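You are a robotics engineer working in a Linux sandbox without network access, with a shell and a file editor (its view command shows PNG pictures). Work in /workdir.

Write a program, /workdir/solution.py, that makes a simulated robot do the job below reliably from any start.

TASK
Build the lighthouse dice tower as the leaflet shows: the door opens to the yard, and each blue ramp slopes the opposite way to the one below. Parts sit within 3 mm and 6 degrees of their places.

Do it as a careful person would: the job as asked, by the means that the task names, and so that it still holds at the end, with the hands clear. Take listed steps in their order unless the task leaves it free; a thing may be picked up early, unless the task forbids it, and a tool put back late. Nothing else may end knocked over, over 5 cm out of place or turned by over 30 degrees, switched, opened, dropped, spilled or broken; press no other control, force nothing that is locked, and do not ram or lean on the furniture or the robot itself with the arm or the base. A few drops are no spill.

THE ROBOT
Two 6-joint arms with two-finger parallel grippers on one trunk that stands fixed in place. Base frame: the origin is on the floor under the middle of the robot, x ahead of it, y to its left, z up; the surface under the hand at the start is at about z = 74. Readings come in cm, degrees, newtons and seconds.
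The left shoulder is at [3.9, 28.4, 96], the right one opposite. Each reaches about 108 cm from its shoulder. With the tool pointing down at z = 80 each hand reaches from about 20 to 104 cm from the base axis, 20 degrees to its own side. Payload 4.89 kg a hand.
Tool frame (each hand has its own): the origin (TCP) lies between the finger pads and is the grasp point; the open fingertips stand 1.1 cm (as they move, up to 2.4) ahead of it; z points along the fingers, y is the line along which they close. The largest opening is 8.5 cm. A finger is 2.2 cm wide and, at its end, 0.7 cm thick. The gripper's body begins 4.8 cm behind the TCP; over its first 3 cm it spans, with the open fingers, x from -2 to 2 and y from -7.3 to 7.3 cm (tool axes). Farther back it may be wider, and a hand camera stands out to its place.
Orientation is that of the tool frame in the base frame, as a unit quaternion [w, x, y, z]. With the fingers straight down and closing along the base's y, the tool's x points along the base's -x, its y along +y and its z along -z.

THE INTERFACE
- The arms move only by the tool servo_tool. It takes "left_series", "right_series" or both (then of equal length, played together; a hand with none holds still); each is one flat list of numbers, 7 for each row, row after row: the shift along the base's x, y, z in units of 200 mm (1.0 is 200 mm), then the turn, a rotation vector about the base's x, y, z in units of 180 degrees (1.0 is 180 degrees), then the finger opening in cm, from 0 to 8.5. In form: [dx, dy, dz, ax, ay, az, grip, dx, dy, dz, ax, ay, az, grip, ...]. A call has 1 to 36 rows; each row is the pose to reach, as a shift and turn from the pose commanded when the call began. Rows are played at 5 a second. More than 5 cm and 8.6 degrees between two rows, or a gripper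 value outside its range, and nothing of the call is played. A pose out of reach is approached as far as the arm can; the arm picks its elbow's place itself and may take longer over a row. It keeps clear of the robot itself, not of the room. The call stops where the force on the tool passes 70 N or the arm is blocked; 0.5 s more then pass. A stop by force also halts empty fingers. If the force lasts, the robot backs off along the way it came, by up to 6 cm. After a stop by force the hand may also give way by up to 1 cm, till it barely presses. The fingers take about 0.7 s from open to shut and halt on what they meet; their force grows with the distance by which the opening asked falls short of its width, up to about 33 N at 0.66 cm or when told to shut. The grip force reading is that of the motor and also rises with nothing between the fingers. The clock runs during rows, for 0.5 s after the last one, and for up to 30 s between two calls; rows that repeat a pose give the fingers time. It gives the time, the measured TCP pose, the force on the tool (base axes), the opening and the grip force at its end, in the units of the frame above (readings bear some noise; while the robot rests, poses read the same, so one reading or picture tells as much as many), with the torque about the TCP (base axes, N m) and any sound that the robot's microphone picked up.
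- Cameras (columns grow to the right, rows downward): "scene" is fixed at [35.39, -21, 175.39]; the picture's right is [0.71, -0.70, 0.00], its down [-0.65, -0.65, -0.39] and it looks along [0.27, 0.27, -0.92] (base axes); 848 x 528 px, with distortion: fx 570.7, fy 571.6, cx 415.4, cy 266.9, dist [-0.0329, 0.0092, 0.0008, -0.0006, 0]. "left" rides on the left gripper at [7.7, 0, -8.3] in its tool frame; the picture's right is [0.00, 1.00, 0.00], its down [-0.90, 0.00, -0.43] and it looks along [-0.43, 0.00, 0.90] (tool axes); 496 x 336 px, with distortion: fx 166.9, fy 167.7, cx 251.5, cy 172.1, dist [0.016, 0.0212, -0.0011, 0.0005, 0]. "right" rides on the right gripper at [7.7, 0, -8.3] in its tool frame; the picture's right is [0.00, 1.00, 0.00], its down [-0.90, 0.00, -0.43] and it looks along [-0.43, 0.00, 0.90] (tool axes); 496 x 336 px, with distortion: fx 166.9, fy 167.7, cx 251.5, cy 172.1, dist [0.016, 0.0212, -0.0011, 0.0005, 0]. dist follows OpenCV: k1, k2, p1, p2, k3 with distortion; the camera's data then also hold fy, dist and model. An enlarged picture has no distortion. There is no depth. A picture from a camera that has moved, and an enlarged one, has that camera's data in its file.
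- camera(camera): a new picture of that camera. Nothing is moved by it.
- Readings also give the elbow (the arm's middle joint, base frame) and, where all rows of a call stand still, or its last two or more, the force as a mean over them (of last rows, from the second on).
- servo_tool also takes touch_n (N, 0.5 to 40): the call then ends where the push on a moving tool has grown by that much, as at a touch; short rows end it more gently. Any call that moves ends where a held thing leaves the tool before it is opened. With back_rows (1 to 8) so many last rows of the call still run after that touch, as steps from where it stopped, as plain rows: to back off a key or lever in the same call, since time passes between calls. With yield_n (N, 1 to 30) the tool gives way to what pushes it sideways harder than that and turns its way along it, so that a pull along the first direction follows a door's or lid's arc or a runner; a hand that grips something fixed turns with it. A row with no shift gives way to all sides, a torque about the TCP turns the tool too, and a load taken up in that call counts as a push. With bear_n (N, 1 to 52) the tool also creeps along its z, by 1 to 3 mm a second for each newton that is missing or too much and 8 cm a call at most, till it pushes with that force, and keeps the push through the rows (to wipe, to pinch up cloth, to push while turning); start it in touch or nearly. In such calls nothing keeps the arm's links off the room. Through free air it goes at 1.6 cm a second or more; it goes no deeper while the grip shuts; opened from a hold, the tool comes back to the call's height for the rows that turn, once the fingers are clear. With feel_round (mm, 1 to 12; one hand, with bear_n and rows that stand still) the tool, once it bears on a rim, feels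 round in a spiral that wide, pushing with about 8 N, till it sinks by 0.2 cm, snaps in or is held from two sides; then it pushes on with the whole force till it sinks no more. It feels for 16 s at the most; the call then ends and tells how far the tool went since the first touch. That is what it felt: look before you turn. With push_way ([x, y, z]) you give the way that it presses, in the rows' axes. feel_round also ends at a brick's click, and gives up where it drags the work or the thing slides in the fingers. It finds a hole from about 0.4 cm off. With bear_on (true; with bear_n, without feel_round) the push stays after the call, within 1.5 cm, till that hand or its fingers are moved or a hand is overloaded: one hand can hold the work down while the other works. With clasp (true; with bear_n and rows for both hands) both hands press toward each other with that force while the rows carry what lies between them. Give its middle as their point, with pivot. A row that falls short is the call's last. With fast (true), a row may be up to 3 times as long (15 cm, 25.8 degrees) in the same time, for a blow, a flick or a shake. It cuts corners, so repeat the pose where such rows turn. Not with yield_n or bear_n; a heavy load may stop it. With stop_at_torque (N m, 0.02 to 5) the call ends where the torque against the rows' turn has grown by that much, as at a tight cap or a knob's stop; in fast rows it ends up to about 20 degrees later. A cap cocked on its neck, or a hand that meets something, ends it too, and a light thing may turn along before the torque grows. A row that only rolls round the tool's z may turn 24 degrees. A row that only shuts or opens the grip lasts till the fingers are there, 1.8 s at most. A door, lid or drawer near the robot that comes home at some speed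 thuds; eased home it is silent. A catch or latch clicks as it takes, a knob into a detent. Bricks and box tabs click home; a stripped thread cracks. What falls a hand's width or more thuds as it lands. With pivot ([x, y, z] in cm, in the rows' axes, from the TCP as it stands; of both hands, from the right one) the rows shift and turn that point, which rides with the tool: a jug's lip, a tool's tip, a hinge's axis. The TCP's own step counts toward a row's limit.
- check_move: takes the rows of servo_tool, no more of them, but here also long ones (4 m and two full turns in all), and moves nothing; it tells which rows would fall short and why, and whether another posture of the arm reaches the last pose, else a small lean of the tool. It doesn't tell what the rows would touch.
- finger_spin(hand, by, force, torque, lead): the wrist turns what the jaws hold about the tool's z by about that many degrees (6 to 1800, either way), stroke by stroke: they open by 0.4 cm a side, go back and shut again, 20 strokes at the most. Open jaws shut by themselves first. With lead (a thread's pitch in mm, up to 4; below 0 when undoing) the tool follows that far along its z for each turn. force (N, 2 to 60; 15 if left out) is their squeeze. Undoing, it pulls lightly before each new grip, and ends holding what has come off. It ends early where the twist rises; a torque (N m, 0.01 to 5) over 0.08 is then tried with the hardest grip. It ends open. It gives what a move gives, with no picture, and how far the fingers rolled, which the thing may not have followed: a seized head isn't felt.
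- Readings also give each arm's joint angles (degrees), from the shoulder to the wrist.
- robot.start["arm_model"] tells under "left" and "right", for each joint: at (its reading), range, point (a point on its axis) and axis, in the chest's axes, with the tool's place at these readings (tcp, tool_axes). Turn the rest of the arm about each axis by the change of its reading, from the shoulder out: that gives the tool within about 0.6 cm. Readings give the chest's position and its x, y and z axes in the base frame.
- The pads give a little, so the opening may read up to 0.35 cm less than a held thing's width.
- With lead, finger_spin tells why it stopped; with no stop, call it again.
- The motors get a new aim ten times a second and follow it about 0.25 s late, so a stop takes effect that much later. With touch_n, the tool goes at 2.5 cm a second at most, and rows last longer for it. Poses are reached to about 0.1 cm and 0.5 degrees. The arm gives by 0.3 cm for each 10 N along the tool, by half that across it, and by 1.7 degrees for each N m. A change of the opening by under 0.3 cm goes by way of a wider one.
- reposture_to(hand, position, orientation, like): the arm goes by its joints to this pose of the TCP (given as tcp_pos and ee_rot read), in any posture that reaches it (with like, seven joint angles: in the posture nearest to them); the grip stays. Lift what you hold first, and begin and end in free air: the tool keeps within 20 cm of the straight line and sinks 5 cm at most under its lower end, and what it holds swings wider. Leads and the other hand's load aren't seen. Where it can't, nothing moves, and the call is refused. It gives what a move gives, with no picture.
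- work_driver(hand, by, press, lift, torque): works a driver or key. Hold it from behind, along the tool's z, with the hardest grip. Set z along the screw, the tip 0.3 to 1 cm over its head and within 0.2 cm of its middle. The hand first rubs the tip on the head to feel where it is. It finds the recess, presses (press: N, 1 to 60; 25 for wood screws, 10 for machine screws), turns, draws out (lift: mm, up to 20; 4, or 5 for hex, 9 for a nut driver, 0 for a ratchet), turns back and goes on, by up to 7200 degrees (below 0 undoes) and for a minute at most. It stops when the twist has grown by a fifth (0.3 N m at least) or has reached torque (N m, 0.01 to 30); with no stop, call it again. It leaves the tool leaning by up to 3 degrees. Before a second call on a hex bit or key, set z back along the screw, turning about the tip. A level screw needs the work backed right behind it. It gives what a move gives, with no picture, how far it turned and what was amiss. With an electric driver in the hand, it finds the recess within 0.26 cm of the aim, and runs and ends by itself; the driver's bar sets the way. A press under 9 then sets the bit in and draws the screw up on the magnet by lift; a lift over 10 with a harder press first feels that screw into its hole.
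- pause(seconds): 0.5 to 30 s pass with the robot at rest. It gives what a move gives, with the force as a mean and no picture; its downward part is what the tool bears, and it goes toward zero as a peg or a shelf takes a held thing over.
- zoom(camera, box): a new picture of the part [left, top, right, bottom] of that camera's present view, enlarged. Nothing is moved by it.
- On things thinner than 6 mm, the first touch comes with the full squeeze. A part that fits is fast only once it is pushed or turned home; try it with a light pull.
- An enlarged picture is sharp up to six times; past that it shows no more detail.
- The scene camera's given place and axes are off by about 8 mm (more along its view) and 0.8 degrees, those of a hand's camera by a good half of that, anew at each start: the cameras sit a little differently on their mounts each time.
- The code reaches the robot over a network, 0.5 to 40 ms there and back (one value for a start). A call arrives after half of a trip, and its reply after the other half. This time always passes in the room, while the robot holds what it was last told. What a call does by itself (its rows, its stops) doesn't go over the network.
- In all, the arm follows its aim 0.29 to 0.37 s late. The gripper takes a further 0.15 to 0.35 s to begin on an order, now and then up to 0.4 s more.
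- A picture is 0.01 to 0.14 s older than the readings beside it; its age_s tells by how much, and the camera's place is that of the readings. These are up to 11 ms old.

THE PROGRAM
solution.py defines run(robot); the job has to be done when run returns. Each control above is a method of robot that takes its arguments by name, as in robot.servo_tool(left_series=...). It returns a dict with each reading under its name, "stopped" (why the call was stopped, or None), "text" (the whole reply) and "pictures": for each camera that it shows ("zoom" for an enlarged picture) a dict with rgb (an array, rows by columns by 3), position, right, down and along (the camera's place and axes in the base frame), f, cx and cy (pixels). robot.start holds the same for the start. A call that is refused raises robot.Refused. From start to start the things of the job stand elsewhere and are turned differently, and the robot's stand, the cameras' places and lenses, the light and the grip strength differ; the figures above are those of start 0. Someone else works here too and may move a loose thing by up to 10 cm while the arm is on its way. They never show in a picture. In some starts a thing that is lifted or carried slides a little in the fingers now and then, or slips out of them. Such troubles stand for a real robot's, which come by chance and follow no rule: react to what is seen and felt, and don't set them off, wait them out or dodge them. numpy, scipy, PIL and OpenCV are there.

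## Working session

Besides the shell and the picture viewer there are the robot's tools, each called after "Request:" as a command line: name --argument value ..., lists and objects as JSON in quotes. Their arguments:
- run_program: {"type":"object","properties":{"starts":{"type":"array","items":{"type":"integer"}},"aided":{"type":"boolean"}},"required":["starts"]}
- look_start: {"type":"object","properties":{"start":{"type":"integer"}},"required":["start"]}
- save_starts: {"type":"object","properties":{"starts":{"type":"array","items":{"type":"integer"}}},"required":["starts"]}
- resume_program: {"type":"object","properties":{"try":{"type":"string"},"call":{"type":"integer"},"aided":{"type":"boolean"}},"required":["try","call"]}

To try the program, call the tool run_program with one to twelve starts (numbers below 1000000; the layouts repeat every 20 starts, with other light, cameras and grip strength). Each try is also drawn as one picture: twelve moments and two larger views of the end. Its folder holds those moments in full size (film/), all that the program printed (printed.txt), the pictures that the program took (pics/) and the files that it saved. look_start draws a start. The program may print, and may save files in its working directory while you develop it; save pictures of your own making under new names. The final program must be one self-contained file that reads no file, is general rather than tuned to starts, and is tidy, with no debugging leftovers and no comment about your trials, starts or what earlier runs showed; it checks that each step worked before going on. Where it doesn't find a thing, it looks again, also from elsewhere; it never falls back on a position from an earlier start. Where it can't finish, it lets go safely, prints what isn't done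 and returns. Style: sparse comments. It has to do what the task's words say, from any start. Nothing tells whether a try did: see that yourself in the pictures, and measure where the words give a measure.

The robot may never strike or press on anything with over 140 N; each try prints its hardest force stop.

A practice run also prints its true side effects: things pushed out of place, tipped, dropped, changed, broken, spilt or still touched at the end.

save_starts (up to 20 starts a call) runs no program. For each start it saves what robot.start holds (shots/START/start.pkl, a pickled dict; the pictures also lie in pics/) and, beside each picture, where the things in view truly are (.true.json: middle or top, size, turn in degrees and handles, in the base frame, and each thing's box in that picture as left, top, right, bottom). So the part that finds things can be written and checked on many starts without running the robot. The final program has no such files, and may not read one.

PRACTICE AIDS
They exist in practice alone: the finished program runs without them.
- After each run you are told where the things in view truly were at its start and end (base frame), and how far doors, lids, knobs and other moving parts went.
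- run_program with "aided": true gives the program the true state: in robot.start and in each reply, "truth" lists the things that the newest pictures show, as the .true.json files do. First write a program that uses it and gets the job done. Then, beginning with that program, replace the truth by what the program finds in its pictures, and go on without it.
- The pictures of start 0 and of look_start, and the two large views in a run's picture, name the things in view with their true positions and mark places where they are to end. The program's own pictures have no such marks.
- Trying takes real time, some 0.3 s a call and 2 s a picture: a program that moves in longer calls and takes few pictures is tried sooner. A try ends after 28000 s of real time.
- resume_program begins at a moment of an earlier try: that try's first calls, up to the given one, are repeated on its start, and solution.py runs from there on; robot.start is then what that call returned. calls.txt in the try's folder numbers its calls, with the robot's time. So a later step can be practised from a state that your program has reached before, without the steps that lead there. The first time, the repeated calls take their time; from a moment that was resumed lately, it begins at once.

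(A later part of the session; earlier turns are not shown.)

```bash
cd /workdir && cat mk.sh && wc -l src/* && cat src/a_geom.py
```

```text
#!/bin/sh
cd /workdir
if [ "$1" = final ]; then cat src/[a-y]_*.py > solution.py; else cat src/*.py > solution.py; fi
python3 -m py_compile solution.py && wc -l solution.py
  303 src/a_geom.py
  330 src/b_see.py
  169 src/c_arm.py
  657 src/d_task.py
  108 src/z_debug.py
 1567 total
"""Builds the lighthouse dice tower. Lengths are in cm, angles in degrees, poses are 4 x 4 matrices."""
from collections import Counter
from contextlib import suppress
from functools import partial
from itertools import product

import cv2
import numpy as np
from numpy.linalg import inv, norm
from scipy.spatial import ConvexHull
from scipy.spatial.distance import cdist
from scipy.spatial.transform import Rotation

HANDS = ('left', 'right')
UP = np.array([0., 0., 1.])


# ---------------------------------------------------------------- geometry

def rigid(shift=(0, 0, 0), turn=(0, 0, 0)):
    pose = np.eye(4)
    pose[:3, :3] = Rotation.from_rotvec(turn, degrees=True).as_matrix()
    pose[:3, 3] = shift
    return pose


def spin(x=0, y=0, z=0):
    return rigid(turn=(x, y, z))


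def placed(pose, position):
    pose = pose.copy()
    pose[:3, 3] = position
    return pose


def shifted(pose, shift):
    return placed(pose, pose[:3, 3] + shift)


def apply(pose, points):
    return np.asarray(points) @ pose[:3, :3].T + pose[:3, 3]


def turn_between(a, b):
    return Rotation.from_matrix(b[:3, :3] @ a[:3, :3].T).as_rotvec(degrees=True)


def distance(a, b):
    return norm(a[:3, 3] - b[:3, 3])


def tilt(pose):
    return np.degrees(np.arccos(np.clip(pose[2, 2], -1, 1)))


def bearing(vector):
    return np.degrees(np.arctan2(vector[1], vector[0]))


def wrap(angle):
    return (angle + 180) % 360 - 180


def ramp(value, low, high):
    return np.clip((value - low) / (high - low), 0, 1)


def swing_and_twist(pose):
    """Splits an orientation into a turn about the vertical and the least turn that then tilts it."""
    axis = np.cross(UP, pose[:3, 2])
    swing = axis / max(norm(axis), 1e-9) * tilt(pose)
    return swing, bearing((rigid(turn=-swing) @ pose)[:3, 0])


def levelled(pose):
    return rigid(pose[:3, 3], (0, 0, swing_and_twist(pose)[1]))


FLIP = spin(y=180)


# ---------------------------------------------------------------- shapes

BLUE, FELT, GREEN, RED, YELLOW, WOOD, GREY, WHITE, BLACK = range(9)
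SIGHTS = np.array([[np.sqrt(1 - z * z) * np.cos(2.4 * i), np.sqrt(1 - z * z) * np.sin(2.4 * i), z]
                   for i, z in enumerate(np.linspace(-.998, .998, 500))], np.float32)


def loop(corners):
    return list(zip(corners, corners[1:] + corners[:1]))


def square(width, z):
    return loop([(x * width / 2, y * width / 2, z) for x, y in ((1, -1), (1, 1), (-1, 1), (-1, -1))])


def posts(width, z0, z1):
    return [(low[0], high[0]) for low, high in zip(square(width, z0), square(width, z1))]


def ring(radius, z, count=24):
    return [(radius * np.cos(a), radius * np.sin(a), z) for a in np.arange(count) * 2 * np.pi / count]


def circle(radius, z):
    return loop(ring(radius / np.cos(np.pi / 24), z))


def block(x0, x1, y0, y1, z0, z1):
    return list(product((x0, x1), (y0, y1), (z0, z1)))


def tube(outer, inner, z0, z1):
    o, i = outer / 2, inner / 2
    return [block(i, o, -o, o, z0, z1), block(-o, -i, -o, o, z0, z1),
            block(-o, o, i, o, z0, z1), block(-o, o, -o, -i, z0, z1)]


def dots(lines, colour, shares=(.15, .5, .85)):
    return [(np.add(a, np.subtract(b, a) * s), colour) for a, b in lines for s in shares]


def wedge(x0, x1, z0, z1, width=3.58):
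    near, far = ([(x0, y, z0), (x0, y, z1), (x1, y, z0)] for y in (-width / 2, width / 2))
    across = [(np.add(near[a], np.subtract(near[b], near[a]) * s), np.add(far[a], np.subtract(far[b], far[a]) * s))
              for a, b, shares in ((1, 2, (.2, .5, .8)), (1, 0, (.15, .35))) for s in shares]
    return loop(near) + loop(far) + list(zip(near, far)), near + far, dots(across, BLUE)


def faces_of(solids):
    faces = [np.unique(ConvexHull(np.array(s, float)).equations.round(5), axis=0) for s in solids]
    padded = np.tile([0., 0., 0., -1.], (len(faces), max(map(len, faces)), 1))
    for row, own in zip(padded, faces):
        row[:len(own)] = own
    return padded


def in_sight(points, eye, faces):
    start = faces[..., :3] @ points.T + faces[..., 3:] + .015
    rate = faces[..., :3] @ (eye - points).T
    cut = -start / np.where(abs(rate) < 1e-9, 1e-9, rate)
    enter, leave = np.where(rate <= -1e-9, cut, 0).max(1), np.where(rate > -1e-9, cut, 1).min(1)
    return ~(np.maximum(enter, 0) < leave).any(0)


class Shape:
    """Edges, convex solids and coloured spots of a thing. A colour ~c stands for any colour but c."""

    def __init__(self, name, lines, solids, spots, alike=(0,), outlines=(), bulk=None, step=.3):
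        self.name = name
        self.alike = [spin(z=a) for a in alike]
        self.faces = faces_of(solids)
        self.corners = np.concatenate(solids).astype(float)
        self.low, self.high = self.corners.min(0), self.corners.max(0)
        self.middle = (self.low + self.high) / 2
        self.boxes = np.array([(np.min(s, 0), np.max(s, 0)) for s in bulk or [self.corners]], float)
        samples = []
        for a, b, normal in [(a, b, (0, 0, 0)) for a, b in lines] + list(outlines):
            along = np.subtract(b, a)
            count = max(1, round(norm(along) / step))
            samples += [(a + along * (i + .5) / count, along / norm(along), normal) for i in range(count)]
        self.points, self.tangents, self.normals = np.array(samples).transpose(1, 0, 2)
        self.spots = np.array([s[0] for s in spots], float)
        self.colours = np.array([s[1] for s in spots])
        self.sparse = np.arange(1, len(samples), 3)
        self.edge_sight = np.array([self.edges_seen(self.middle + 60 * s, self.sparse) for s in SIGHTS], np.float32)
        self.spot_sight = np.array([in_sight(self.spots, self.middle + 60 * s, self.faces) for s in SIGHTS],
                                   np.float32)

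    def edges_seen(self, eye, which=slice(None)):
        rays = eye - self.points[which]
        grazing = abs((rays * self.normals[which]).sum(1)) < .13 * norm(rays, axis=1)
        return grazing & in_sight(self.points[which], eye, self.faces)

    def centre(self, pose):
        return apply(pose, self.middle)

    def resting(self, pose, position):
        """The pose turned alike whose middle is over the position and whose lowest point is at its height."""
        pose = placed(pose, (0, 0, 0))
        return placed(pose, np.subtract(position, (*self.centre(pose)[:2], apply(pose, self.corners)[:, 2].min())))

    def nearest_alike(self, pose, other):
        if self is LAMP:
            return pose @ spin(z=swing_and_twist(inv(pose) @ other)[1])
        return min((pose @ a for a in self.alike), key=lambda p: norm(turn_between(p, other)))


QUARTERS = (0, 90, 180, 270)


def storey(name, rim, wall, height=4., door=False):
    outer, inner = 5.18, 4.42
    lines = square(outer, height) + square(inner, height) + posts(outer, 0, height)
    lines += square(outer, 0)[door:] + square(inner, 0)[door:]
    solids = tube(outer, inner, 0, height)
    spots = dots(square(4.8, height) + square(4.8, 0)[door:], rim) + dots(square(7, height), ~rim)
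    for width, z in product((outer,) if door else (outer, inner), (.8, 2.4 if door else 3.2)):
        spots += dots(square(width, z)[door:], wall, (.3, .7))
    if door:
        lines += loop([(outer / 2, y, z) for y, z in ((1.6, 0), (1.6, 3.2), (-1.6, 3.2), (-1.6, 0))])[:3]
        solids[:1] = [block(inner / 2, outer / 2, *span) for span in
                      ((-2, 2, 3.2, height), (1.6, 2.3, 0, height), (-2.3, -1.6, 0, height))]
        spots += dots(square(outer, .8)[:1] + square(outer, 2.4)[:1], ~wall, (.3, .5, .7))
    return Shape(name, lines, solids, spots, (0,) if door else QUARTERS)


def ramp_deck():
    edges, slope, blue = wedge(-1.79, -.08, .62, 3.3)
    lines = square(5.77, .5) + square(5.77, 1.3) + posts(5.77, .5, 1.3) + edges
    lines += square(4.28, 1.3) + square(4.28, 1.8) + square(3.62, 1.8) + square(4.28, 0) + square(3.62, 0)
    wood = dots(square(5.1, 1.3) + square(5.1, .5) + square(3.95, 1.8)[:1], WOOD)
    solids = tube(5.77, 3.62, .5, 1.3) + tube(4.28, 3.62, 0, 1.8) + [slope]
    bulk = [block(-2.9, 2.9, -2.9, 2.9, 0, 1.3), block(-2.15, 2.15, -2.15, 2.15, 0, 3.3)]
    return Shape('ramp deck', lines, solids, blue + wood, bulk=bulk)


def gallery():
    lines = [line for z in (.55, 1.37, 2.28, 2.6) for line in square(5.96, z)] + posts(5.96, .55, 2.6)
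    lines += square(5.42, 2.6) + square(5.42, 2.28) + square(3.07, 1.39) + square(3.09, 0) + square(4.28, 0)
    solids = tube(5.96, 3.09, .55, 1.37) + tube(4.28, 3.09, 0, .55) + tube(5.96, 5.42, 2.28, 2.6)
    spots = dots(square(4.2, 1.37) + square(5.7, 2.6) + square(5.1, .55) + square(5.96, .9), BLACK)
    return Shape('black gallery', lines, solids, spots + dots(square(7.6, 1.3), ~BLACK), QUARTERS)


def lamp_room():
    lines = circle(2.58, 5.2) + circle(2.28, 5.2) + circle(2.58, 4.2) + circle(1.88, .58) + circle(1.88, 3.4)
    outlines = [(a, b, n) for a, b, n in zip(ring(1.88, .5), ring(1.88, 3.4), ring(1, 0))]
    outlines += [(a, b, n) for a, b, n in zip(ring(2.58, 4.2), ring(2.58, 5.2), ring(1, 0))]
    solids = [ring(2.58, 5.2) + ring(2.58, 4.2) + ring(1.88, 3.4), ring(1.88, 3.4) + ring(1.88, .5),
              ring(1.5, .5, 8) + ring(1.5, 0, 8)]
    spots = [(p, RED) for p in ring(2.4, 5.2, 12) + ring(1.8, 5.2, 12) + ring(2.58, 4.7, 12)]
    spots += [(p, YELLOW) for p in ring(1.88, 1, 12) + ring(1.88, 2.4, 12)]
    spots += [(p, ~RED) for p in ring(3.4, 5.2, 12)]
    return Shape('lamp room', lines, solids, spots, range(0, 360, 45), outlines)


def dice_yard():
    edges, slope, _ = wedge(-1.8, 1.8, 1.9, 3.9)
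    lines = square(4.28, 1.9) + square(4.28, 1.4) + edges + [((3.5, -4.9, 1.4), (3.5, 4.9, 1.4))]
    lines += loop([(3.5, 5.48, 1.4), (-4.48, 5.48, 1.4), (-4.48, -5.48, 1.4), (3.5, -5.48, 1.4)])[:3]
    for x, y, z in ((15.48, 5.48, 2.75), (14.9, 4.9, 2.75), (14.9, 4.9, 1.4)):
        lines += loop([(3.5, y, z), (x, y, z), (x, -y, z), (3.5, -y, z)])[:3]
    solids = [block(-4.48, 15.48, -5.48, 5.48, 0, 1.4), block(-2.14, 2.14, -2.14, 2.14, 1.4, 1.9), slope,
              block(3.5, 15.48, 4.9, 5.48, 1, 2.75), block(3.5, 15.48, -5.48, -4.9, 1, 2.75),
              block(14.9, 15.48, -5.48, 5.48, 1, 2.75)]
    spots = dots([((x, -4.5, 1.4), (x, 4.5, 1.4)) for x in (4.5, 7.5, 10.5, 13.5)], FELT)
    spots += dots([((-4, y, 1.4), (3.4, y, 1.4)) for y in (-4.5, -3, 3, 4.5)], WOOD)
    return Shape('dice yard', lines, solids, spots, bulk=solids)


def leaflet():
    def outline(margin):
        return loop([(0, y * (21 - margin), z)
                     for y, z in ((1, margin), (-1, margin), (-1, 29.7 - margin), (1, 29.7 - margin))])

    shares = np.linspace(.03, .97, 12)
    spots = dots(outline(1) + outline(2.5), GREY, shares) + dots(outline(-1.5)[:1], ~GREY, shares)
    spots += dots([((0, y, 0), (0, y, 5)) for y in (-22.5, 22.5)], ~GREY)
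    return Shape('leaflet', outline(0), [block(0, 3, -21, 21, 0, 29.7)], spots, step=.6)


def tub():
    def outline(x, y, z):
        return loop([(x, -y, z), (x, y, z), (-x, y, z), (-x, -y, z)])

    lines = [(np.add(a, np.subtract(b, a) * .15), np.add(a, np.subtract(b, a) * .85))
             for a, b in outline(15, 11.1, 4.5)]
    shares = np.linspace(.15, .85, 6)
    spots = dots(outline(14.3, 10.4, 4.5) + outline(12, 8, 2), ~WOOD, shares)
    spots += dots(outline(16.5, 9, 4.5)[::2], WOOD, shares)
    return Shape('tub', lines, [block(-15, 15, -11.1, 11.1, 0, 4.5)], spots, step=.6)


DOOR_STOREY = storey('green door storey', GREEN, GREEN, 5., door=True)
WHITE_STOREY, RED_STOREY = storey('white storey', WHITE, GREY), storey('red storey', RED, RED)
DECK, GALLERY, LAMP, YARD, LEAFLET, TUB = ramp_deck(), gallery(), lamp_room(), dice_yard(), leaflet(), tub()
LEAFLET_LEAN = spin(y=27)

# The leaflet's steps, each with its turn on the yard: local +x is the way a door opens or a ramp descends.
STEPS = [(DOOR_STOREY, 0), (DECK, 180), (WHITE_STOREY, 0), (DECK, 0), (RED_STOREY, 0), (DECK, 180),
         (WHITE_STOREY, 0), (GALLERY, 0), (LAMP, 0)]
RISE = {YARD: 1.4, DOOR_STOREY: 4.5, DECK: 1.3, WHITE_STOREY: 3.5, RED_STOREY: 3.5, GALLERY: .85}
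WIDTH = {DOOR_STOREY: 5.2, WHITE_STOREY: 5.2, RED_STOREY: 5.2, DECK: 5.8, GALLERY: 6., LAMP: 5.2}
LIP = .5

# Turns that leave these parts looking much the same from above.
UPENDED = {shape: rigid(UP * height, (180, 0, 0)) for shape, height in ((DOOR_STOREY, 5), (DECK, 1.8), (GALLERY, 2.6))}


class Thing:
    def __init__(self, shape, pose):
        self.shape, self.pose, self.seen_from_side = shape, pose, False

    @property
    def centre(self):
        return self.shape.centre(self.pose)

    def gap(self, balls):
        local = apply(inv(self.pose), balls[:, :3])[:, None]
        beyond = np.maximum(self.shape.boxes[:, 0] - local, local - self.shape.boxes[:, 1])
        return (norm(beyond.clip(0), axis=2) + beyond.max(2).clip(None, 0) - balls[:, 3:]).min()
```

```bash
cd /workdir && cat src/b_see.py
```

```text
# ---------------------------------------------------------------- pictures

def sample(image, pixels):
    pixels = np.asarray(pixels, np.float32)
    return cv2.remap(image, pixels[..., 0], pixels[..., 1], cv2.INTER_LINEAR)


def blur(image, sigma):
    return cv2.GaussianBlur(image, (0, 0), sigma)


def camera_pose(picture):
    axes = np.transpose([picture['right'], picture['down'], picture['along']])
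    return rigid(picture['position'], Rotation.from_matrix(axes).as_rotvec(degrees=True))


def white_balance(rgb):
    """Gains that give the wooden table its usual tint."""
    logs = np.log(blur(rgb.astype(np.float32), 2) + 4).reshape(-1, 3)
    a, b = logs[:, 0] - logs[:, 1], logs[:, 2] - logs[:, 1]
    wood = (a > .02) & (a < .35) & (b < -.08) & (abs(b + 1.7 * a) < .2) & (logs[:, 1] > np.median(logs[:, 1]))
    if wood.mean() < .05:
        return np.ones(3)
    return np.exp(np.clip((.16 - np.median(a[wood]), 0, -.3 - np.median(b[wood])), -.12, .12))


class View:
    """An enlarged picture. Its scale is in pixels per cm at the things of interest."""

    def __init__(self, picture, depth, mount, blockers=(), gains=1.):
        self.given, self.mount, self.blockers = camera_pose(picture), mount, list(blockers)
        self.focal, self.centre = picture['f'], np.array([picture['cx'], picture['cy']])
        self.scale = self.focal / depth
        rgb = (picture['rgb'] * gains).astype(np.float32)
        self.size = np.array(rgb.shape[1::-1])
        self.image = blur(rgb, max(.6, self.scale / 45))
        self.shrink = min(1, 9 / self.scale)
        small = cv2.resize(rgb, None, fx=self.shrink, fy=self.shrink, interpolation=cv2.INTER_AREA)
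        logs, scale = np.log(blur(small, .5) + 4), self.scale * self.shrink
        self.colours = self.colour_maps(logs, scale)
        gx, gy = (cv2.Sobel(logs, cv2.CV_32F, *order, scale=1 / 8) for order in ((1, 0), (0, 1)))
        lean = (gy * gy - gx * gx).sum(2), -2 * (gx * gy).sum(2)
        lean = [a / (np.hypot(*lean) + .006) for a in lean]
        self.grain = {width: [blur(a, width * scale) for a in lean] for width in (.12, .28, .7)}

    @staticmethod
    def colour_maps(logs, scale):
        a, b, light = logs[..., 0] - logs[..., 1], logs[..., 2] - logs[..., 1], logs[..., 1]
        above = light - blur(light, 2.5 * scale)
        grey = ramp(np.hypot(1.3 * a, b), .3, .15)
        sliver = ramp(b - a / 2 - blur(b - a / 2, scale), .15, .4) * ramp(b - a / 2, .05, .25)
        return [np.maximum(ramp(b, .35, .55) * ramp(-a, .05, .25), sliver),
                ramp(b, .15, .3) * ramp(-a, .25, .4),
                ramp(np.minimum(-a, -b), .03, .22),
                ramp(np.minimum(a, a - b), .35, .6),
                cv2.dilate(ramp(-b - abs(a), .4, .65), np.ones((5, 5), np.uint8)),
                ramp(a, 0, .08) * ramp(-b, .02, .16) * ramp(abs(b + 1.7 * a), .4, .2),
                grey,
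                ramp(np.hypot(1.3 * a, b), .45, .25) * ramp(above, 0, .25),
                grey * ramp(above, .5, .1)]

    @property
    def pose(self):
        return self.given @ self.mount

    def pixels(self, local):
        return local[..., :2] / np.maximum(local[..., 2:], .1) * self.focal + self.centre

    def project(self, points):
        return self.pixels(apply(inv(self.pose), points))

    def eye(self, pose):
        return apply(inv(pose), self.pose[:3, 3])

    def holds(self, pixels, margin=3):
        return ((pixels > margin) & (pixels < self.size - 1 - margin)).all(-1)

    def colour(self, kind):
        return self.colours[kind] if kind >= 0 else 1 - self.colours[~kind]

    def look_up(self, maps, x, y):
        """The maps' values along the rays (x, y, 1), and whether those lie in the picture."""
        u, v = (a * float(self.focal * self.shrink) + float((c + .5) * self.shrink - .5)
                for a, c in zip((x, y), self.centre))
        inside = (u > 1) & (v > 1) & (u < maps[0].shape[1] - 2) & (v < maps[0].shape[0] - 2)
        return [cv2.remap(m, u, v, cv2.INTER_LINEAR) for m in maps], inside

    def value_at(self, image, points):
        x, y, z = apply(inv(self.pose), points).T[:, None].astype(np.float32)
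        return self.look_up([image], x / z, y / z)[0][0][0]

    def open_to(self, points):
        clear = self.holds(self.project(points))
        for faces, pose in self.blockers:
            clear &= in_sight(apply(inv(pose), points), self.eye(pose), faces)
        return clear


def rate(shape, poses, views, width):
    """How well each of many poses suits the blurred edges and the colours of the pictures."""
    kinds = np.unique(shape.colours)
    edge, colour = np.zeros((2, len(poses))), np.zeros((2, len(poses), len(kinds)))
    points, tangents, spots = (np.c_[a, np.full(len(a), w)].T.astype(np.float32) for a, w in
                               ((shape.points[shape.sparse], 1), (shape.tangents[shape.sparse], 0), (shape.spots, 1)))
    for view, first in product(views, range(0, len(poses), 500)):
        batch = slice(first, first + 500)
        local = (inv(view.pose) @ poses[batch])[:, :3].astype(np.float32)
        eyes = -(local[:, :, :3] * local[:, :, 3:]).sum(1) - shape.middle.astype(np.float32)
        sight = (eyes @ SIGHTS.T).argmax(1)
        (x, y, z), (dx, dy, dz), (sx, sy, sz) = ((local.transpose(1, 0, 2).reshape(-1, 4) @ a).reshape(3, len(local), -1)
                                                 for a in (points, tangents, spots))
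        x, y, sx, sy = x / z, y / z, sx / sz, sy / sz
        dx, dy = dx - dz * x, dy - dz * y
        (along, askew), inside = view.look_up(view.grain[width], x, y)
        seen = shape.edge_sight[sight] * inside
        edge[0, batch] += (seen * (along * (dx * dx - dy * dy) + askew * 2 * dx * dy)).sum(1)
        edge[1, batch] += (seen * (dx * dx + dy * dy)).sum(1)
        seen = shape.spot_sight[sight]
        for k, kind in enumerate(kinds):
            own = shape.colours == kind
            (value,), inside = view.look_up([view.colour(kind)], sx[:, own], sy[:, own])
            colour[:, batch, k] += (seen[:, own] * inside * value).sum(1), (seen[:, own] * inside).sum(1)
    return (edge[0] / (edge[1] + 10) + .1).clip(0) * agreement((colour[0] + .4) / (colour[1] + .8))


def best_of(found):
    return max(found, key=lambda pair: pair[1], default=(None, 0))


def agreement(shares):
    return (shares.prod(-1) * shares.min(-1)) ** (1 / (shares.shape[-1] + 1))


def match_edges(shape, pose, view, reach):
    """Seeks each visible edge point across its edge. Gives points, normals, offsets in pixels and weights."""
    local = inv(view.pose) @ pose
    which = shape.edges_seen(inv(local)[:3, 3]) & view.open_to(apply(pose, shape.points))
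    points = shape.points[which]
    if len(points) < 2:
        return np.zeros((0, 3)), np.zeros((0, 2)), np.zeros(0), np.zeros(0)
    pixels = view.pixels(apply(local, points))
    along = view.pixels(apply(local, points + .01 * shape.tangents[which])) - pixels
    length = norm(along, axis=1) + 1e-9
    along /= length[:, None]
    across = along[:, ::-1] * (1, -1)
    reach = max(2., reach * view.scale)
    steps = np.arange(-np.ceil(reach) - 1.5, np.ceil(reach) + 2, .5)
    line = pixels[:, None] + across[:, None] * steps[:, None]
    profile = np.mean([sample(view.image, line + along[:, None] * k * max(1, .05 * view.scale))
                       for k in range(-2, 3)], axis=0)
    slope = norm((profile[:, 2:] - profile[:, :-2]) / (profile.mean(1, keepdims=True) + 10), axis=2)
    slope *= max(1, view.scale / 15)
    before, here, after, steps = slope[:, :-2], slope[:, 1:-1], slope[:, 2:], steps[2:-2]
    merit = (here > before) * (here >= after) * np.sqrt(here) * np.exp(-(steps / reach) ** 2 * 1.5)
    pick = np.arange(len(points)), merit.argmax(1)
    bend = np.minimum(before[pick] - 2 * here[pick] + after[pick], -1e-9)
    offsets = steps[pick[1]] + np.clip(.25 * (before[pick] - after[pick]) / bend, -.5, .5)
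    weights = (merit[pick] > 0) * ramp(here[pick], .02, .12) * ramp(length * 100 / view.scale, .1, .6)
    return points, across, offsets, weights


REACHES = (.3, .2, .15, .1, .1, .07, .07)
LOOSE, STANDING, SLIDING = (3, 3, 3, 20, 20, 20), (3, 3, 3, .01, .01, 20), (3, 3, .1, .01, .01, 20)


def fit(shape, pose, views, reaches=REACHES, spread=LOOSE, mounts=()):
    """Draws the shape's edges onto those in the pictures. The given camera mounts are corrected with it."""
    prior = 1 / (np.r_[spread, [.7] * 6 * len(mounts)].reshape(-1, 2, 3) * [[1], [np.pi / 180]]).ravel() ** 2
    moved = np.zeros(len(prior))
    for reach in reaches:
        matches = []
        for view in views:
            points, across, offsets, weights = match_edges(shape, pose, view, reach)
            local = inv(view.pose) @ pose
            at = apply(local, points)
            pull = np.c_[across, -(across * at[:, :2]).sum(1) / at[:, 2]] * view.focal / at[:, 2:]
            own = pull @ local[:3, :3]
            rows = [own, np.cross(points - shape.middle, own)]
            rows += [-np.c_[pull, np.cross(at, pull)] * (mount is view.mount) for mount in mounts]
            matches.append((np.hstack(rows), offsets, weights, np.full(len(at), max(.6, reach * view.scale / 3))))
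        rows, offsets, weights, bounds = map(np.concatenate, zip(*matches))
        step = np.zeros(len(prior))
        for slack in (2, 1.4, 1, 1):
            trust = weights / (1 + ((offsets - rows @ step) / (slack * bounds)) ** 2) ** 2 / (3 * bounds) ** 2
            step = np.linalg.solve(rows.T * trust @ rows + np.diag(prior), rows.T @ (trust * offsets) - prior * moved)
        moved += step
        changes = [rigid(s[:3], np.degrees(s[3:])) for s in step.reshape(-1, 6)]
        pose = pose @ rigid(shape.middle) @ changes[0] @ rigid(-shape.middle)
        for mount, change in zip(mounts, changes[1:]):
            mount[:] = mount @ change
    return pose


def edge_share(shape, pose, view):
    points, _, offsets, weights = match_edges(shape, pose, view, .1)
    pixels = view.project(apply(pose, points)) / view.scale
    shares = 1 / np.exp(-(cdist(pixels, pixels) / .12) ** 2).sum(1)
    found = shares * weights * np.exp(-(offsets / max(1, .06 * view.scale)) ** 2)
    cut_off = shape.edges_seen(view.eye(pose)) & ~view.holds(view.project(apply(pose, shape.points)))
    return found.sum() / (15 + shares.sum() + (shape is not YARD) * cut_off.sum())


def colour_share(shape, pose, view):
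    spots = apply(pose, shape.spots)
    seen = view.open_to(spots) & in_sight(shape.spots, view.eye(pose), shape.faces)
    shares = [np.r_[view.value_at(view.colour(kind), spots[seen & (shape.colours == kind)]), .5].mean()
              for kind in np.unique(shape.colours[seen])]
    return agreement(np.array(shares or [0]))


def likeness(shape, pose, view):
    """From 0 to 1: the share of the edges that are there, lessened where the colours do not agree."""
    return edge_share(shape, pose, view) * colour_share(shape, pose, view) ** .3


def jitter(shape, pose, views, spread, widths=(.28, .28, .28, .12, .12), count=300):
    """Homes in on the best pose nearby by drawing ever tighter clouds of poses."""
    draws = np.random.default_rng(0)
    mean, cover = np.zeros(6), np.diag(np.square(spread))
    for width in widths:
        steps = draws.multivariate_normal(mean, cover, count)
        steps[0] = mean
        poses = np.tile(pose, (count, 1, 1))
        poses[:, :3, :3] = Rotation.from_rotvec(steps[:, 3:], degrees=True).as_matrix() @ pose[:3, :3]
        poses[:, :3, 3] = shape.centre(pose) + steps[:, :3] - poses[:, :3, :3] @ shape.middle
        order = np.argsort(-rate(shape, poses, views, width))[:count // 12]
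        mean, cover = steps[order].mean(0), .2 * cover + np.cov(steps[order].T)
    return poses[order[0]]


def polish(shape, pose, view, hops=0):
    """The best pose near a rough one, and its likeness. A ramp is tried facing all four ways."""
    def better(best, start, reaches=REACHES):
        tried = fit(shape, start, [view], reaches)
        return best_of([best, (tried, likeness(shape, tried, view))])

    best = better((pose, -1), jitter(shape, pose, [view], (.4, .4, .4, 6, 6, 6)))
    if tilt(pose) < 25:
        best = better(best, jitter(shape, levelled(pose), [view], (.4, .4, .4, 0, 0, 6)))
    for step in np.random.default_rng(0).normal(size=(hops, 7)) * (.15, .15, .1, 6, 6, 1, .03):
        start = best[0] @ rigid(UP * shape.high + step[:3], step[3:6]) @ rigid(-UP * shape.high)
        best = better(best, shifted(start, (shape.centre(start) - view.pose[:3, 3]) * step[6]))
    if shape is DECK:
        for start in [best[0] @ spin(z=a) for a in QUARTERS[1:]]:
            best = better(best, start, (.15, .1, .07))
    return best


def track(shape, pose, view, hops):
    """Candidates (pose, likeness) for a thing that is thought to have kept its pose."""
    near = fit(shape, pose, [view])
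    return [(near, likeness(shape, near, view) + .01), polish(shape, pose, view, hops)]


def doorway(pose, view):
    """By how much both jambs are greener than the gap, if the door of the storey faces +x."""
    points = [(2.59, side * y, z) for side in (-1, 1) for y in (2.05, 1.1) for z in np.linspace(.7, 1.7, 7)]
    logs = np.log(sample(view.image, view.project(apply(pose, points))[None])[0] + 4)
    green = (logs @ (-.5, 1, -.5)).reshape(2, 2, -1)
    return np.median(green[:, 0] - green[:, 1], axis=1).min()


def on_its_side(shape, lean=90):
    return [spin(y=79 if shape is LAMP else lean) @ spin(z=a) for a in range(0, 360 // len(shape.alike), 90)]


def postures(shape, tumbled):
    """The ways in which a loose part may rest on the table, each with its turns about the vertical."""
    lying = on_its_side(shape) if tumbled or shape is LAMP else []
    if tumbled and shape not in (WHITE_STOREY, RED_STOREY):
        lying.append(spin(y=159) if shape is DECK else FLIP)
    upright = [spin(z=a) for a in range(0, 360 // len(shape.alike), 15)]
    return [upright] + [[spin(z=a) @ rest for a in range(0, 360, 15)] for rest in lying]


def spread_over(shape, orientations, positions):
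    poses = np.tile([shape.resting(o, (0, 0, 0)) for o in orientations], (len(positions), 1, 1, 1))
    poses[..., :3, 3] += positions[:, None]
    return poses.reshape(-1, 4, 4)


def grid(x0, x1, y0, y1, step, z):
    x, y = np.meshgrid(np.arange(x0, x1 + 1e-6, step), np.arange(y0, y1 + 1e-6, step))
    return np.c_[x.ravel(), y.ravel(), np.full(x.size, z)]


def peaks(shape, poses, scores, count, apart=3.5):
    centres = poses[:, :3, :3] @ shape.middle + poses[:, :3, 3]
    scores, best = scores.copy(), []
    while len(best) < count and len(scores) and scores.max() > .06:
        k = scores.argmax()
        best.append(poses[k])
        scores[norm(centres - centres[k], axis=1) < apart] = 0
    return best


def grounded(shape, pose, view, table):
    """Slides a pose along the line of sight until it rests on the table or on something flat."""
    ray = shape.centre(pose) - view.pose[:3, 3]
    height = apply(pose, shape.corners)[:, 2].min() - table
    return shifted(pose, ray / ray[2] * (np.clip(height, 0, 1.5) - height))


def search(shape, view, positions, count, tumbled, hops=0):
    """Candidates (pose, likeness) for a part that rests near one of the positions."""
    positions = positions[view.holds(view.project(positions + UP * shape.middle[2]), 2 * view.scale)]
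    for kind in np.unique(shape.colours[shape.colours >= 0]):
        if len(positions) and kind != YELLOW:
            nearby = blur(view.colour(kind), 1.8 * view.scale * view.shrink)
            positions = positions[view.value_at(nearby, positions + UP * shape.middle[2]) > .035]
    found = []
    for orientations in postures(shape, tumbled) if len(positions) else []:
        poses = spread_over(shape, orientations, positions)
        found += [polish(shape, pose, view, hops)
                  for pose in peaks(shape, poses, rate(shape, poses, [view], .28), count)]
    return [(pose, score * (1 if tilt(pose) < 30 else .9)) for pose, score in found]


def search_large(shape, views, positions, orientations):
    """The best (pose, rating) of a thing on the table that may span several pictures."""
    if not len(positions):
        return None, 0
    poses = np.tile(orientations, (len(positions), 1, 1, 1))
    poses[..., :3, 3] = positions[:, None]
    poses = poses.reshape(-1, 4, 4)
    rough = peaks(shape, poses, rate(shape, poses, views, .7), 4)
    fine = [jitter(shape, p, views, (1, 1, .3, 0, 0, 4), (.7, .7, .7, .28, .28)) for p in rough]
    return best_of((pose, rate(shape, pose[None], views, .28)[0]) for pose in fine)
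```

```bash
cd /workdir && cat src/c_arm.py && cat src/z_debug.py
```

```text
# ---------------------------------------------------------------- arms

class Trouble(Exception):
    """A step did not go as planned."""


def tip_ahead(opening):
    return 2.4 - 1.3 * (opening / 8.5) ** 2.4


def finger_blocks(opening):
    tip, half = tip_ahead(opening), opening / 2
    return [b for s in (-1, 1) for b in (block(-1.25, 1.25, s * (half - .12), s * (half + 1.5), tip - 4, tip + .1),
                                         block(-2, 2, s * (half - .5), s * 7.3, -8, tip - 4))]


def hand_balls(tool, opening):
    """Balls (x, y, z, radius) that cover the fingers, the gripper and its camera."""
    tip, half = tip_ahead(opening), opening / 2
    balls = [(0, 0, -9.5, 4.2), (0, 0, -14, 4.5), (0, 0, -19, 4.8), (5, 0, -12, 2.6)]
    balls += [(0, y, -6.5, 2.1) for y in (-5.2, -2.6, 0, 2.6, 5.2)] + [(8.3, y, -9.8, 2.7) for y in (-.8, .8)]
    for s in (-1, 1):
        balls += [(x, s * (half + .35), tip - .25, .25) for x in (-.85, 0, .85)]
        balls += [(x, s * (half + .7), tip - z, .7) for x in (-.5, .5) for z in (1.3, 2.5)]
        balls.append((0, s * (half + 1.2), -3, 1.6))
    balls = np.array(balls)
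    return np.c_[apply(tool, balls[:, :3]), balls[:, 3]]


def backed(tool, length):
    return tool @ rigid((0, 0, -length))


def sweep(start, end, step, stations=(), twist=0.):
    """Poses from start to end by way of stations (position, share of the turn). It twists the way nearer to twist."""
    (swing0, twist0), (swing1, twist1) = swing_and_twist(start @ FLIP), swing_and_twist(end @ FLIP)
    twist += wrap(twist1 - twist0 - twist)
    marks, poses = [np.r_[m] for m in ((start[:3, 3], 0), *stations, (end[:3, 3], 1))], []
    for a, b in zip(marks, marks[1:]):
        count = int(max(norm((b - a)[:3]) / step, (abs(twist) + norm(swing1 - swing0)) * (b - a)[3] / 7.5)) + 1
        poses += [rigid(m[:3], swing0 + (swing1 - swing0) * m[3]) @ spin(z=twist0 + twist * m[3]) @ FLIP
                  for m in np.linspace(a, b, count + 1)[1:]]
        poses.append(poses[-1])
    return poses


class Arm:
    def __init__(self, robot, hand):
        self.robot, self.hand, self.reply = robot, hand, robot.start
        self.side = 1 if hand == 'left' else -1
        self.grip, self.load = 8.5, None
        model, chest = robot.start['arm_model'][hand], rigid(robot.start['chest position'])
        chest[:3, :3] = np.transpose(robot.start['chest axes'])
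        self.used = norm(model['axis'], axis=1) > .5
        axes = np.array(model['axis'])[self.used] @ chest[:3, :3].T
        self.axes, self.pivots = axes / norm(axes, axis=1)[:, None], apply(chest, model['point'])[self.used]
        self.rest, self.limits = np.array(model['at'])[self.used], np.array(model['range'], float)[self.used].T
        self.limits += [[4, 4, 20, 4, 0, 6], [-4, -4, -8, -4, 0, -6]]
        self.limits[:, 4] = 25, 155
        self.rest_pose = placed(self.pose, apply(chest, model['tcp']))
        self.twists = np.zeros((6, 4, 4))
        self.twists[:, :3, :3] = np.cross(np.eye(3), self.axes[:, None])
        self.twists[:, :3, 3] = np.cross(self.pivots, self.axes)
        self.lens = robot.start['pictures'][hand]
        self.gains = white_balance(self.lens['rgb'])
        self.camera, self.mount = inv(self.pose) @ camera_pose(self.lens), np.eye(4)

    def reading(self, name):
        return self.reply[f'{self.hand}_{name}']

    @property
    def pose(self):
        pose = rigid(self.reading('tcp_pos'))
        pose[:3, :3] = Rotation.from_quat(np.roll(self.reading('ee_rot'), -1)).as_matrix()
        return pose

    @property
    def joints(self):
        return np.array(self.reading('joint angles'))[self.used]

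    def forward(self, joints):
        angles = np.radians(joints - self.rest)[:, None, None]
        chain = np.eye(4) + np.sin(angles) * self.twists + (1 - np.cos(angles)) * (self.twists @ self.twists)
        for k in range(1, 6):
            chain[k] = chain[k - 1] @ chain[k]
        axes, pivots = ((chain[:, :3, :3] @ a[..., None])[..., 0] for a in (self.axes, self.pivots))
        return chain[5] @ self.rest_pose, axes, pivots + chain[:, :3, 3]

    def solve(self, pose, seed=None):
        """Joint angles for a tool pose in the usual posture, or None. With a seed, the wrist may not unwind."""
        joints = seed
        if seed is None:
            swing = bearing(pose[:3, 3] - self.pivots[0]) - bearing(self.rest_pose[:3, 3] - self.pivots[0])
            twist = swing_and_twist(pose @ inv(self.rest_pose))[1] - swing
            joints = self.rest + (swing * self.axes[0, 2], 0, 0, 0, 0, twist * self.axes[5, 2])
        for _ in range(16):
            now, axes, pivots = self.forward(joints)
            error = np.r_[(pose[:3, 3] - now[:3, 3]) / 30, np.radians(turn_between(now, pose))]
            if norm(error) < .002:
                if seed is None:
                    joints[5] = wrap(joints[5])
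                return joints if ((joints > self.limits[0]) & (joints < self.limits[1])).all() else None
            slopes = np.vstack([np.cross(axes, now[:3, 3] - pivots).T / 30, axes.T])
            step = np.degrees(np.linalg.solve(slopes.T @ slopes + 1e-3 * np.eye(6), slopes.T @ error))
            joints = joints + step * min(1, 25 / abs(step).max())
        return None

    def link_balls(self, joints):
        """Balls that cover the forearm (the first five) and the wrist."""
        _, axes, pivots = self.forward(joints)
        forearm = np.linspace(pivots[2], pivots[3], 5)
        wrist = [pivots[4], pivots[4] - 3 * axes[4] * self.side, (pivots[3] + pivots[4]) / 2]
        return np.c_[np.vstack([forearm, wrist, pivots[4] + 10 * axes[4] * self.side]), np.full(9, 5.2)]

    def play(self, poses, grip=None, touch=None):
        """Runs through the poses. Tells whether it got to the end without a touch."""
        self.grip = self.grip if grip is None else float(min(grip, 8.5))
        for first in range(0, len(poses), 22):
            start, rows = self.pose, []
            for pose in poses[first:first + 22]:
                rows += [*(pose[:3, 3] - start[:3, 3]) / 20, *turn_between(start, pose) / 180, self.grip]
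            self.reply = self.robot.servo_tool(**{f'{self.hand}_series': [float(r) for r in rows]},
                                               **({'touch_n': touch} if touch else {}))
            if self.load and self.reading('opening') < WIDTH[self.load.shape] - .8:
                raise Trouble(f'the {self.load.shape.name} slipped out')
            if touch and self.reply['stopped']:
                return False
            if distance(self.pose, pose) > 1.5 or norm(turn_between(self.pose, pose)) > 6:
                raise Trouble(f'the {self.hand} arm did not get through')
        return True

    def glide(self, end, step=3., touch=None):
        return self.play(sweep(self.pose, end, step), touch=touch)

    def settle(self, goal, tolerance=.03):
        for _ in range(7):
            error = goal[:3, 3] - self.pose[:3, 3]
            if abs(error[:2]).max() < tolerance and abs(error[2]) < .1 and norm(turn_between(self.pose, goal)) < .4:
                return
            self.glide(goal, 1)

    def set_grip(self, opening):
        self.play([self.pose] * 5, opening)

    def blockers(self, tool, with_load=True):
        fingers = [(faces_of(finger_blocks(self.reading('opening'))), tool)]
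        return fingers + ([(self.load.shape.faces, tool @ self.load.pose)] if self.load and with_load else [])

    def zoom_box(self, tool, point, field):
        x, y, depth = apply(inv(tool @ self.camera @ self.mount), point)
        size = np.array(self.lens['rgb'].shape[1::-1])
        centre = np.array([x, y]) / depth * self.lens['f'] + (self.lens['cx'], self.lens['cy'])
        half = np.broadcast_to(field, 2) * self.lens['f'] / depth / 2
        return np.r_[np.maximum(centre - half, 0), np.minimum(centre + half, size)].round(), depth

    def look(self, point, field, hiding=(), with_load=True):
        """An enlarged picture that spans the field, in cm, around the point."""
        box, depth = self.zoom_box(self.pose, point, field)
        picture = self.robot.zoom(camera=self.hand, box=[int(b) for b in box])['pictures']['zoom']
        blockers = self.blockers(self.pose, with_load) + [(t.shape.faces, t.pose) for t in hiding]
        return View(picture, depth, self.mount, blockers, self.gains)

    def aimed(self, point, length, yaw, lean=0, roll=0, off=24, aside=0):
        """The tool pose that has the point at this length from the camera, off degrees off the fingers' way."""
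        turn = spin(z=yaw) @ spin(y=-lean) @ spin(x=roll) @ FLIP
        ray = (spin(y=-off) @ spin(x=aside))[:3, 2]
        return placed(turn, point - apply(turn, self.camera[:3, 3] + ray * length))


# ======== development only
import time as _time, traceback as _tb, pickle as _pk, os as _os
np.set_printoptions(suppress=True, precision=2, linewidth=200)
cv2.setNumThreads(1)
_log = open('log.txt', 'w'); _S = dict(clock=0, n=0, truth={}, calls=0, views=[])
def L(*a): print(f"[{_S['calls']:3d} {_S['clock']:6.1f} {_time.process_time():5.0f}]", *a, file=_log, flush=True)
def _fmt(p): return f'{p[:3,3]} yaw {swing_and_twist(p)[1]:.1f} tilt {tilt(p):.1f}'
def _draw(view, items, tag):
    im = np.ascontiguousarray(np.clip((view.image[..., ::-1] / 255) ** .75 * 270, 0, 255).astype(np.uint8))
    for sh, p in items:
        W = apply(p, sh.points); ok = sh.edges_seen(apply(inv(p), view.pose[:3, 3])) & view.open_to(W)
        for u in view.project(W[ok]): cv2.circle(im, tuple(np.round(u * 8).astype(int).tolist()), 7, (0, 255, 255), -1, cv2.LINE_AA, 3)
    cv2.putText(im, f"{_S['calls']} {tag}", (4, 16), 0, .5, (255, 0, 255), 1, cv2.LINE_AA)
    cv2.imwrite(f"o{_S['calls']:03d}_{tag.split()[0]}.jpg", im)
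class _Spy:
    def __init__(s, r): s.r = r; s.start = r.start; s.Refused = r.Refused
    def __getattr__(s, k):
        def call(**kw):
            _S['calls'] += 1
            o = getattr(s.r, k)(**kw)
            _S['clock'] = o.get('clock', _S['clock'])
            if o.get('truth'): _S['truth'] = o['truth']
            if k == 'zoom': _S['pic'] = o['pictures']['zoom']
            if o.get('stopped') and 'touch_n' not in kw: L('STOPPED', o['stopped'])
            for l in o.get('text', '').split('\n'):
                if 'sound' in l or 'heard' in l: L('SOUND', l)
            return o
        return call
def _true(c):
    t = sorted([o for o in _S['truth'] if 'size' in o and norm(np.subtract(o['centre'], c)) < 2.5], key=lambda o: norm(c - o['centre']))
    return f"d={c - t[0]['centre']} yaw {t[0]['yaw']} tilt {t[0]['tilt']}" if t else ''
def _wrap(cls, name, after=None, before=None):
    f = getattr(cls, name)
    def g(self, *a, **k):
        if before: before(self, *a, **k)
        try: r = f(self, *a, **k)
        except Exception as e:
            if not getattr(e, 'told', 0):
                e.told = 1; L('TROUBLE in', name, repr(e))
                if 'view' in _S: _draw(_S['view'], [], 'trouble'); _S['views'].append((_S['calls'], 'trouble', 'dice yard', np.eye(4), _S['pic'], _S['view'].focal / _S['view'].scale, _S['view'].mount.copy(), _S['view'].blockers, _S['gains']))
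            raise
        if after: after(self, r, *a, **k)
        return r
    setattr(cls, name, g)
def _seen(tag, sh, p):
    v = _S['view']; l = likeness(sh, p, v); _draw(v, [(sh, p)], f'{tag} {l:.2f}')
    _S['views'].append((_S['calls'], tag, sh.name, p, _S['pic'], v.focal / v.scale, v.mount.copy(), v.blockers, _S['gains']))
    return f'like {l:.2f} {_true(sh.centre(p))}'
_wrap(Arm, 'look', lambda s, r, *a, **k: _S.update(view=r, gains=s.gains))
_wrap(Arm, 'play', lambda s, r, poses, grip=None, touch=None: touch and not r and L('  touch at', s.pose[:3, 3], 'short', distance(s.pose, poses[-1]).round(2), s.reading('contact_force')))
_wrap(Arm, 'settle', lambda s, r, g, *a: L('  settled', (s.pose[:3, 3] - g[:3, 3]).round(3).tolist(), turn_between(g, s.pose)))
_wrap(Builder, 'calibrate', lambda s, r, *a: L('calibrated', _fmt(s.tower[0].pose), [(m.mount[:3, 3], turn_between(np.eye(4), m.mount)) for m in s.arms], [_fmt(f.pose) for f in s.fixtures]))
_wrap(Builder, 'take_stock', lambda s, r, *a: [L('stock', t.shape.name, _fmt(t.pose)) for t in s.loose[_S['nl']:]], lambda s, *a: _S.update(nl=len(s.loose)))
_wrap(Builder, 'find_tubs', lambda s, r, *a: L('tubs', [_fmt(t.pose) for t in s.tubs]))
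_wrap(Builder, 'choose', lambda s, r, sh: L('CHOSE', sh[0].shape.name, _fmt(r[0].pose), r[1].hand, r[2:4], r[4] is not None and _fmt(r[4])))
_wrap(Builder, 'inspect', lambda s, r, arm, p: L(' inspect', r, _fmt(p.pose), _seen('inspect', p.shape, p.pose)))
_wrap(Builder, 'look_around', lambda s, r, p: L(' around', p, _draw(_S['view'], [(t.shape, t.pose) for t in s.loose], 'around')))
_wrap(Builder, 'look_in_hand', lambda s, r, arm, *a: L(' inhand' if r or a else ' inhand SLID', arm.load.centre.round(3).tolist(), _fmt(FLIP @ arm.load.pose), arm.reading('opening'), _seen('hand', arm.load.shape, arm.pose @ arm.load.pose)))
_wrap(Builder, 'sight_tower', lambda s, r, arm, t: L(' tower', _fmt(s.tower[-1].pose), 'moved', (s.tower[-1].pose - _S['top'])[:3, 3], _seen('tower', s.tower[-1].shape, s.tower[-1].pose)), lambda s, *a: _S.update(top=s.tower[-1].pose))
_wrap(Builder, 'insert', lambda s, r, arm: L(' INSERTED', ((arm.pose @ arm.load.pose)[:3, 3] - s.seat()[:3, 3]), 'q', arm.joints))
_wrap(Builder, 'check_top', lambda s, r, arm, *a: L(' confirm', r, 'levels', len(s.tower) - 1, _fmt(_S['t'].pose), _S['t'].shape is not DOOR_STOREY and _seen('confirm', _S['t'].shape, _S['t'].pose)), lambda s, *a: _S.update(t=s.tower[-1]))
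_wrap(Builder, 'find_door', lambda s, r, arm, p: L(' door', _fmt(p.pose), doorway(p.pose, _S['view']).round(2), _seen('door', p.shape, p.pose)))
_wrap(Builder, 'review', lambda s, r: L('REVIEWED', len(s.tower) - 1, _fmt(s.tower[0].pose)))
_wrap(Builder, 'set_down', lambda s, r, *a: L('SET DOWN', _fmt(s.loose[-1].pose)))
def _both(p):
    v = _S['view']; return [round(float(best_of(track(p.shape, q, v, 8))[1]), 2) for q in (p.pose, p.pose @ UPENDED[p.shape])]
_wrap(Builder, 'find_way_up', lambda s, r, arm, p: L(' wayup', r, p.shape.name, _fmt(p.pose), _both(p), _seen('wayup', p.shape, p.pose)))
_wrap(Builder, 'centre_on_yard', lambda s, r, arm: L(' centred', _S['off'][:2], (s.tower[0].pose - arm.pose @ arm.load.pose)[:2, 3], arm.reading('contact_force')), lambda s, arm: _S.update(off=(s.tower[0].pose - arm.pose @ arm.load.pose)[:3, 3]))
INJECT = dict(tumble=.45, carry=.2, over=.15)
for _n in ('advance', 'get_bearings', 'free_hands', 'park'): _wrap(Builder, _n)
def _arm_fault(s, arm, part, hold):
    k = len(s.tower); _S['fault'] = None
    if k not in _S.setdefault('hit', set()) and _S.get('faults', 0) < 6:
        _S['hit'].add(k); u = _S['rng'].uniform()
        for name, p in INJECT.items():
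            if 0 <= u < p and not (name == 'tumble' and part.shape is WHITE_STOREY): _S['fault'] = name
            u -= p
def _drop(arm, poses, why):
    _S['fault'] = None; _S['faults'] = _S.get('faults', 0) + 1; load, arm.load = arm.load, None
    L('INJECT', why, load.shape.name, _fmt(poses[0] @ load.pose))
    _play(arm, poses + [poses[-1]] * 3, WIDTH[load.shape] + 2); arm.load = load
    _play(arm, [arm.pose] * 5, 0)
_play = Arm.play
def _faulty_play(arm, poses, grip=None, touch=None):
    f, b, rng = _S.get('fault'), _S['b'], _S['rng']
    if arm.load and arm.load is not _S.get('fresh'): _S['fresh'] = arm.load; return _play(arm, poses, grip, touch)
    if f and arm.load:
        if f == 'tumble':
            for _ in range(60):
                g = placed(rigid(turn=arm.pose[:3, 1] * rng.choice((-1, 1)) * rng.uniform(45, 75)) @ arm.pose, arm.pose[:3, 3] + (*rng.normal(size=2) * 3, rng.uniform(-2, 5)))
                r = b.route(arm, g, 8)
                if r: _play(arm, r); break
            _drop(arm, [arm.pose], f)
        if f == 'carry' and len(poses) > 5:
            k = rng.integers(2, len(poses) - 1); _play(arm, poses[:k]); _drop(arm, poses[k:k + 4], f)
        if f == 'over' and touch:
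            _play(arm, sweep(arm.pose, shifted(arm.pose, (*rng.normal(size=2) * .3, -rng.uniform(0, 1))), 3)); _drop(arm, [arm.pose], f)
    return _play(arm, poses, grip, touch)
Arm.play = _faulty_play
_wrap(Builder, 'pick', None, _arm_fault)
_wrap(Builder, 'work', None, lambda s: _S.update(b=s, rng=np.random.default_rng(int(abs(s.arms[0].camera[:3, 3].sum() + s.arms[0].lens['f'] + s.arms[0].lens['cx']) * 1000))))
_run = run
def run(robot):
    try: _run(_Spy(robot))
    except BaseException: L(_tb.format_exc()); raise
    finally: L('END'); _pk.dump(_S['views'], open('views.pkl', 'wb'))
```

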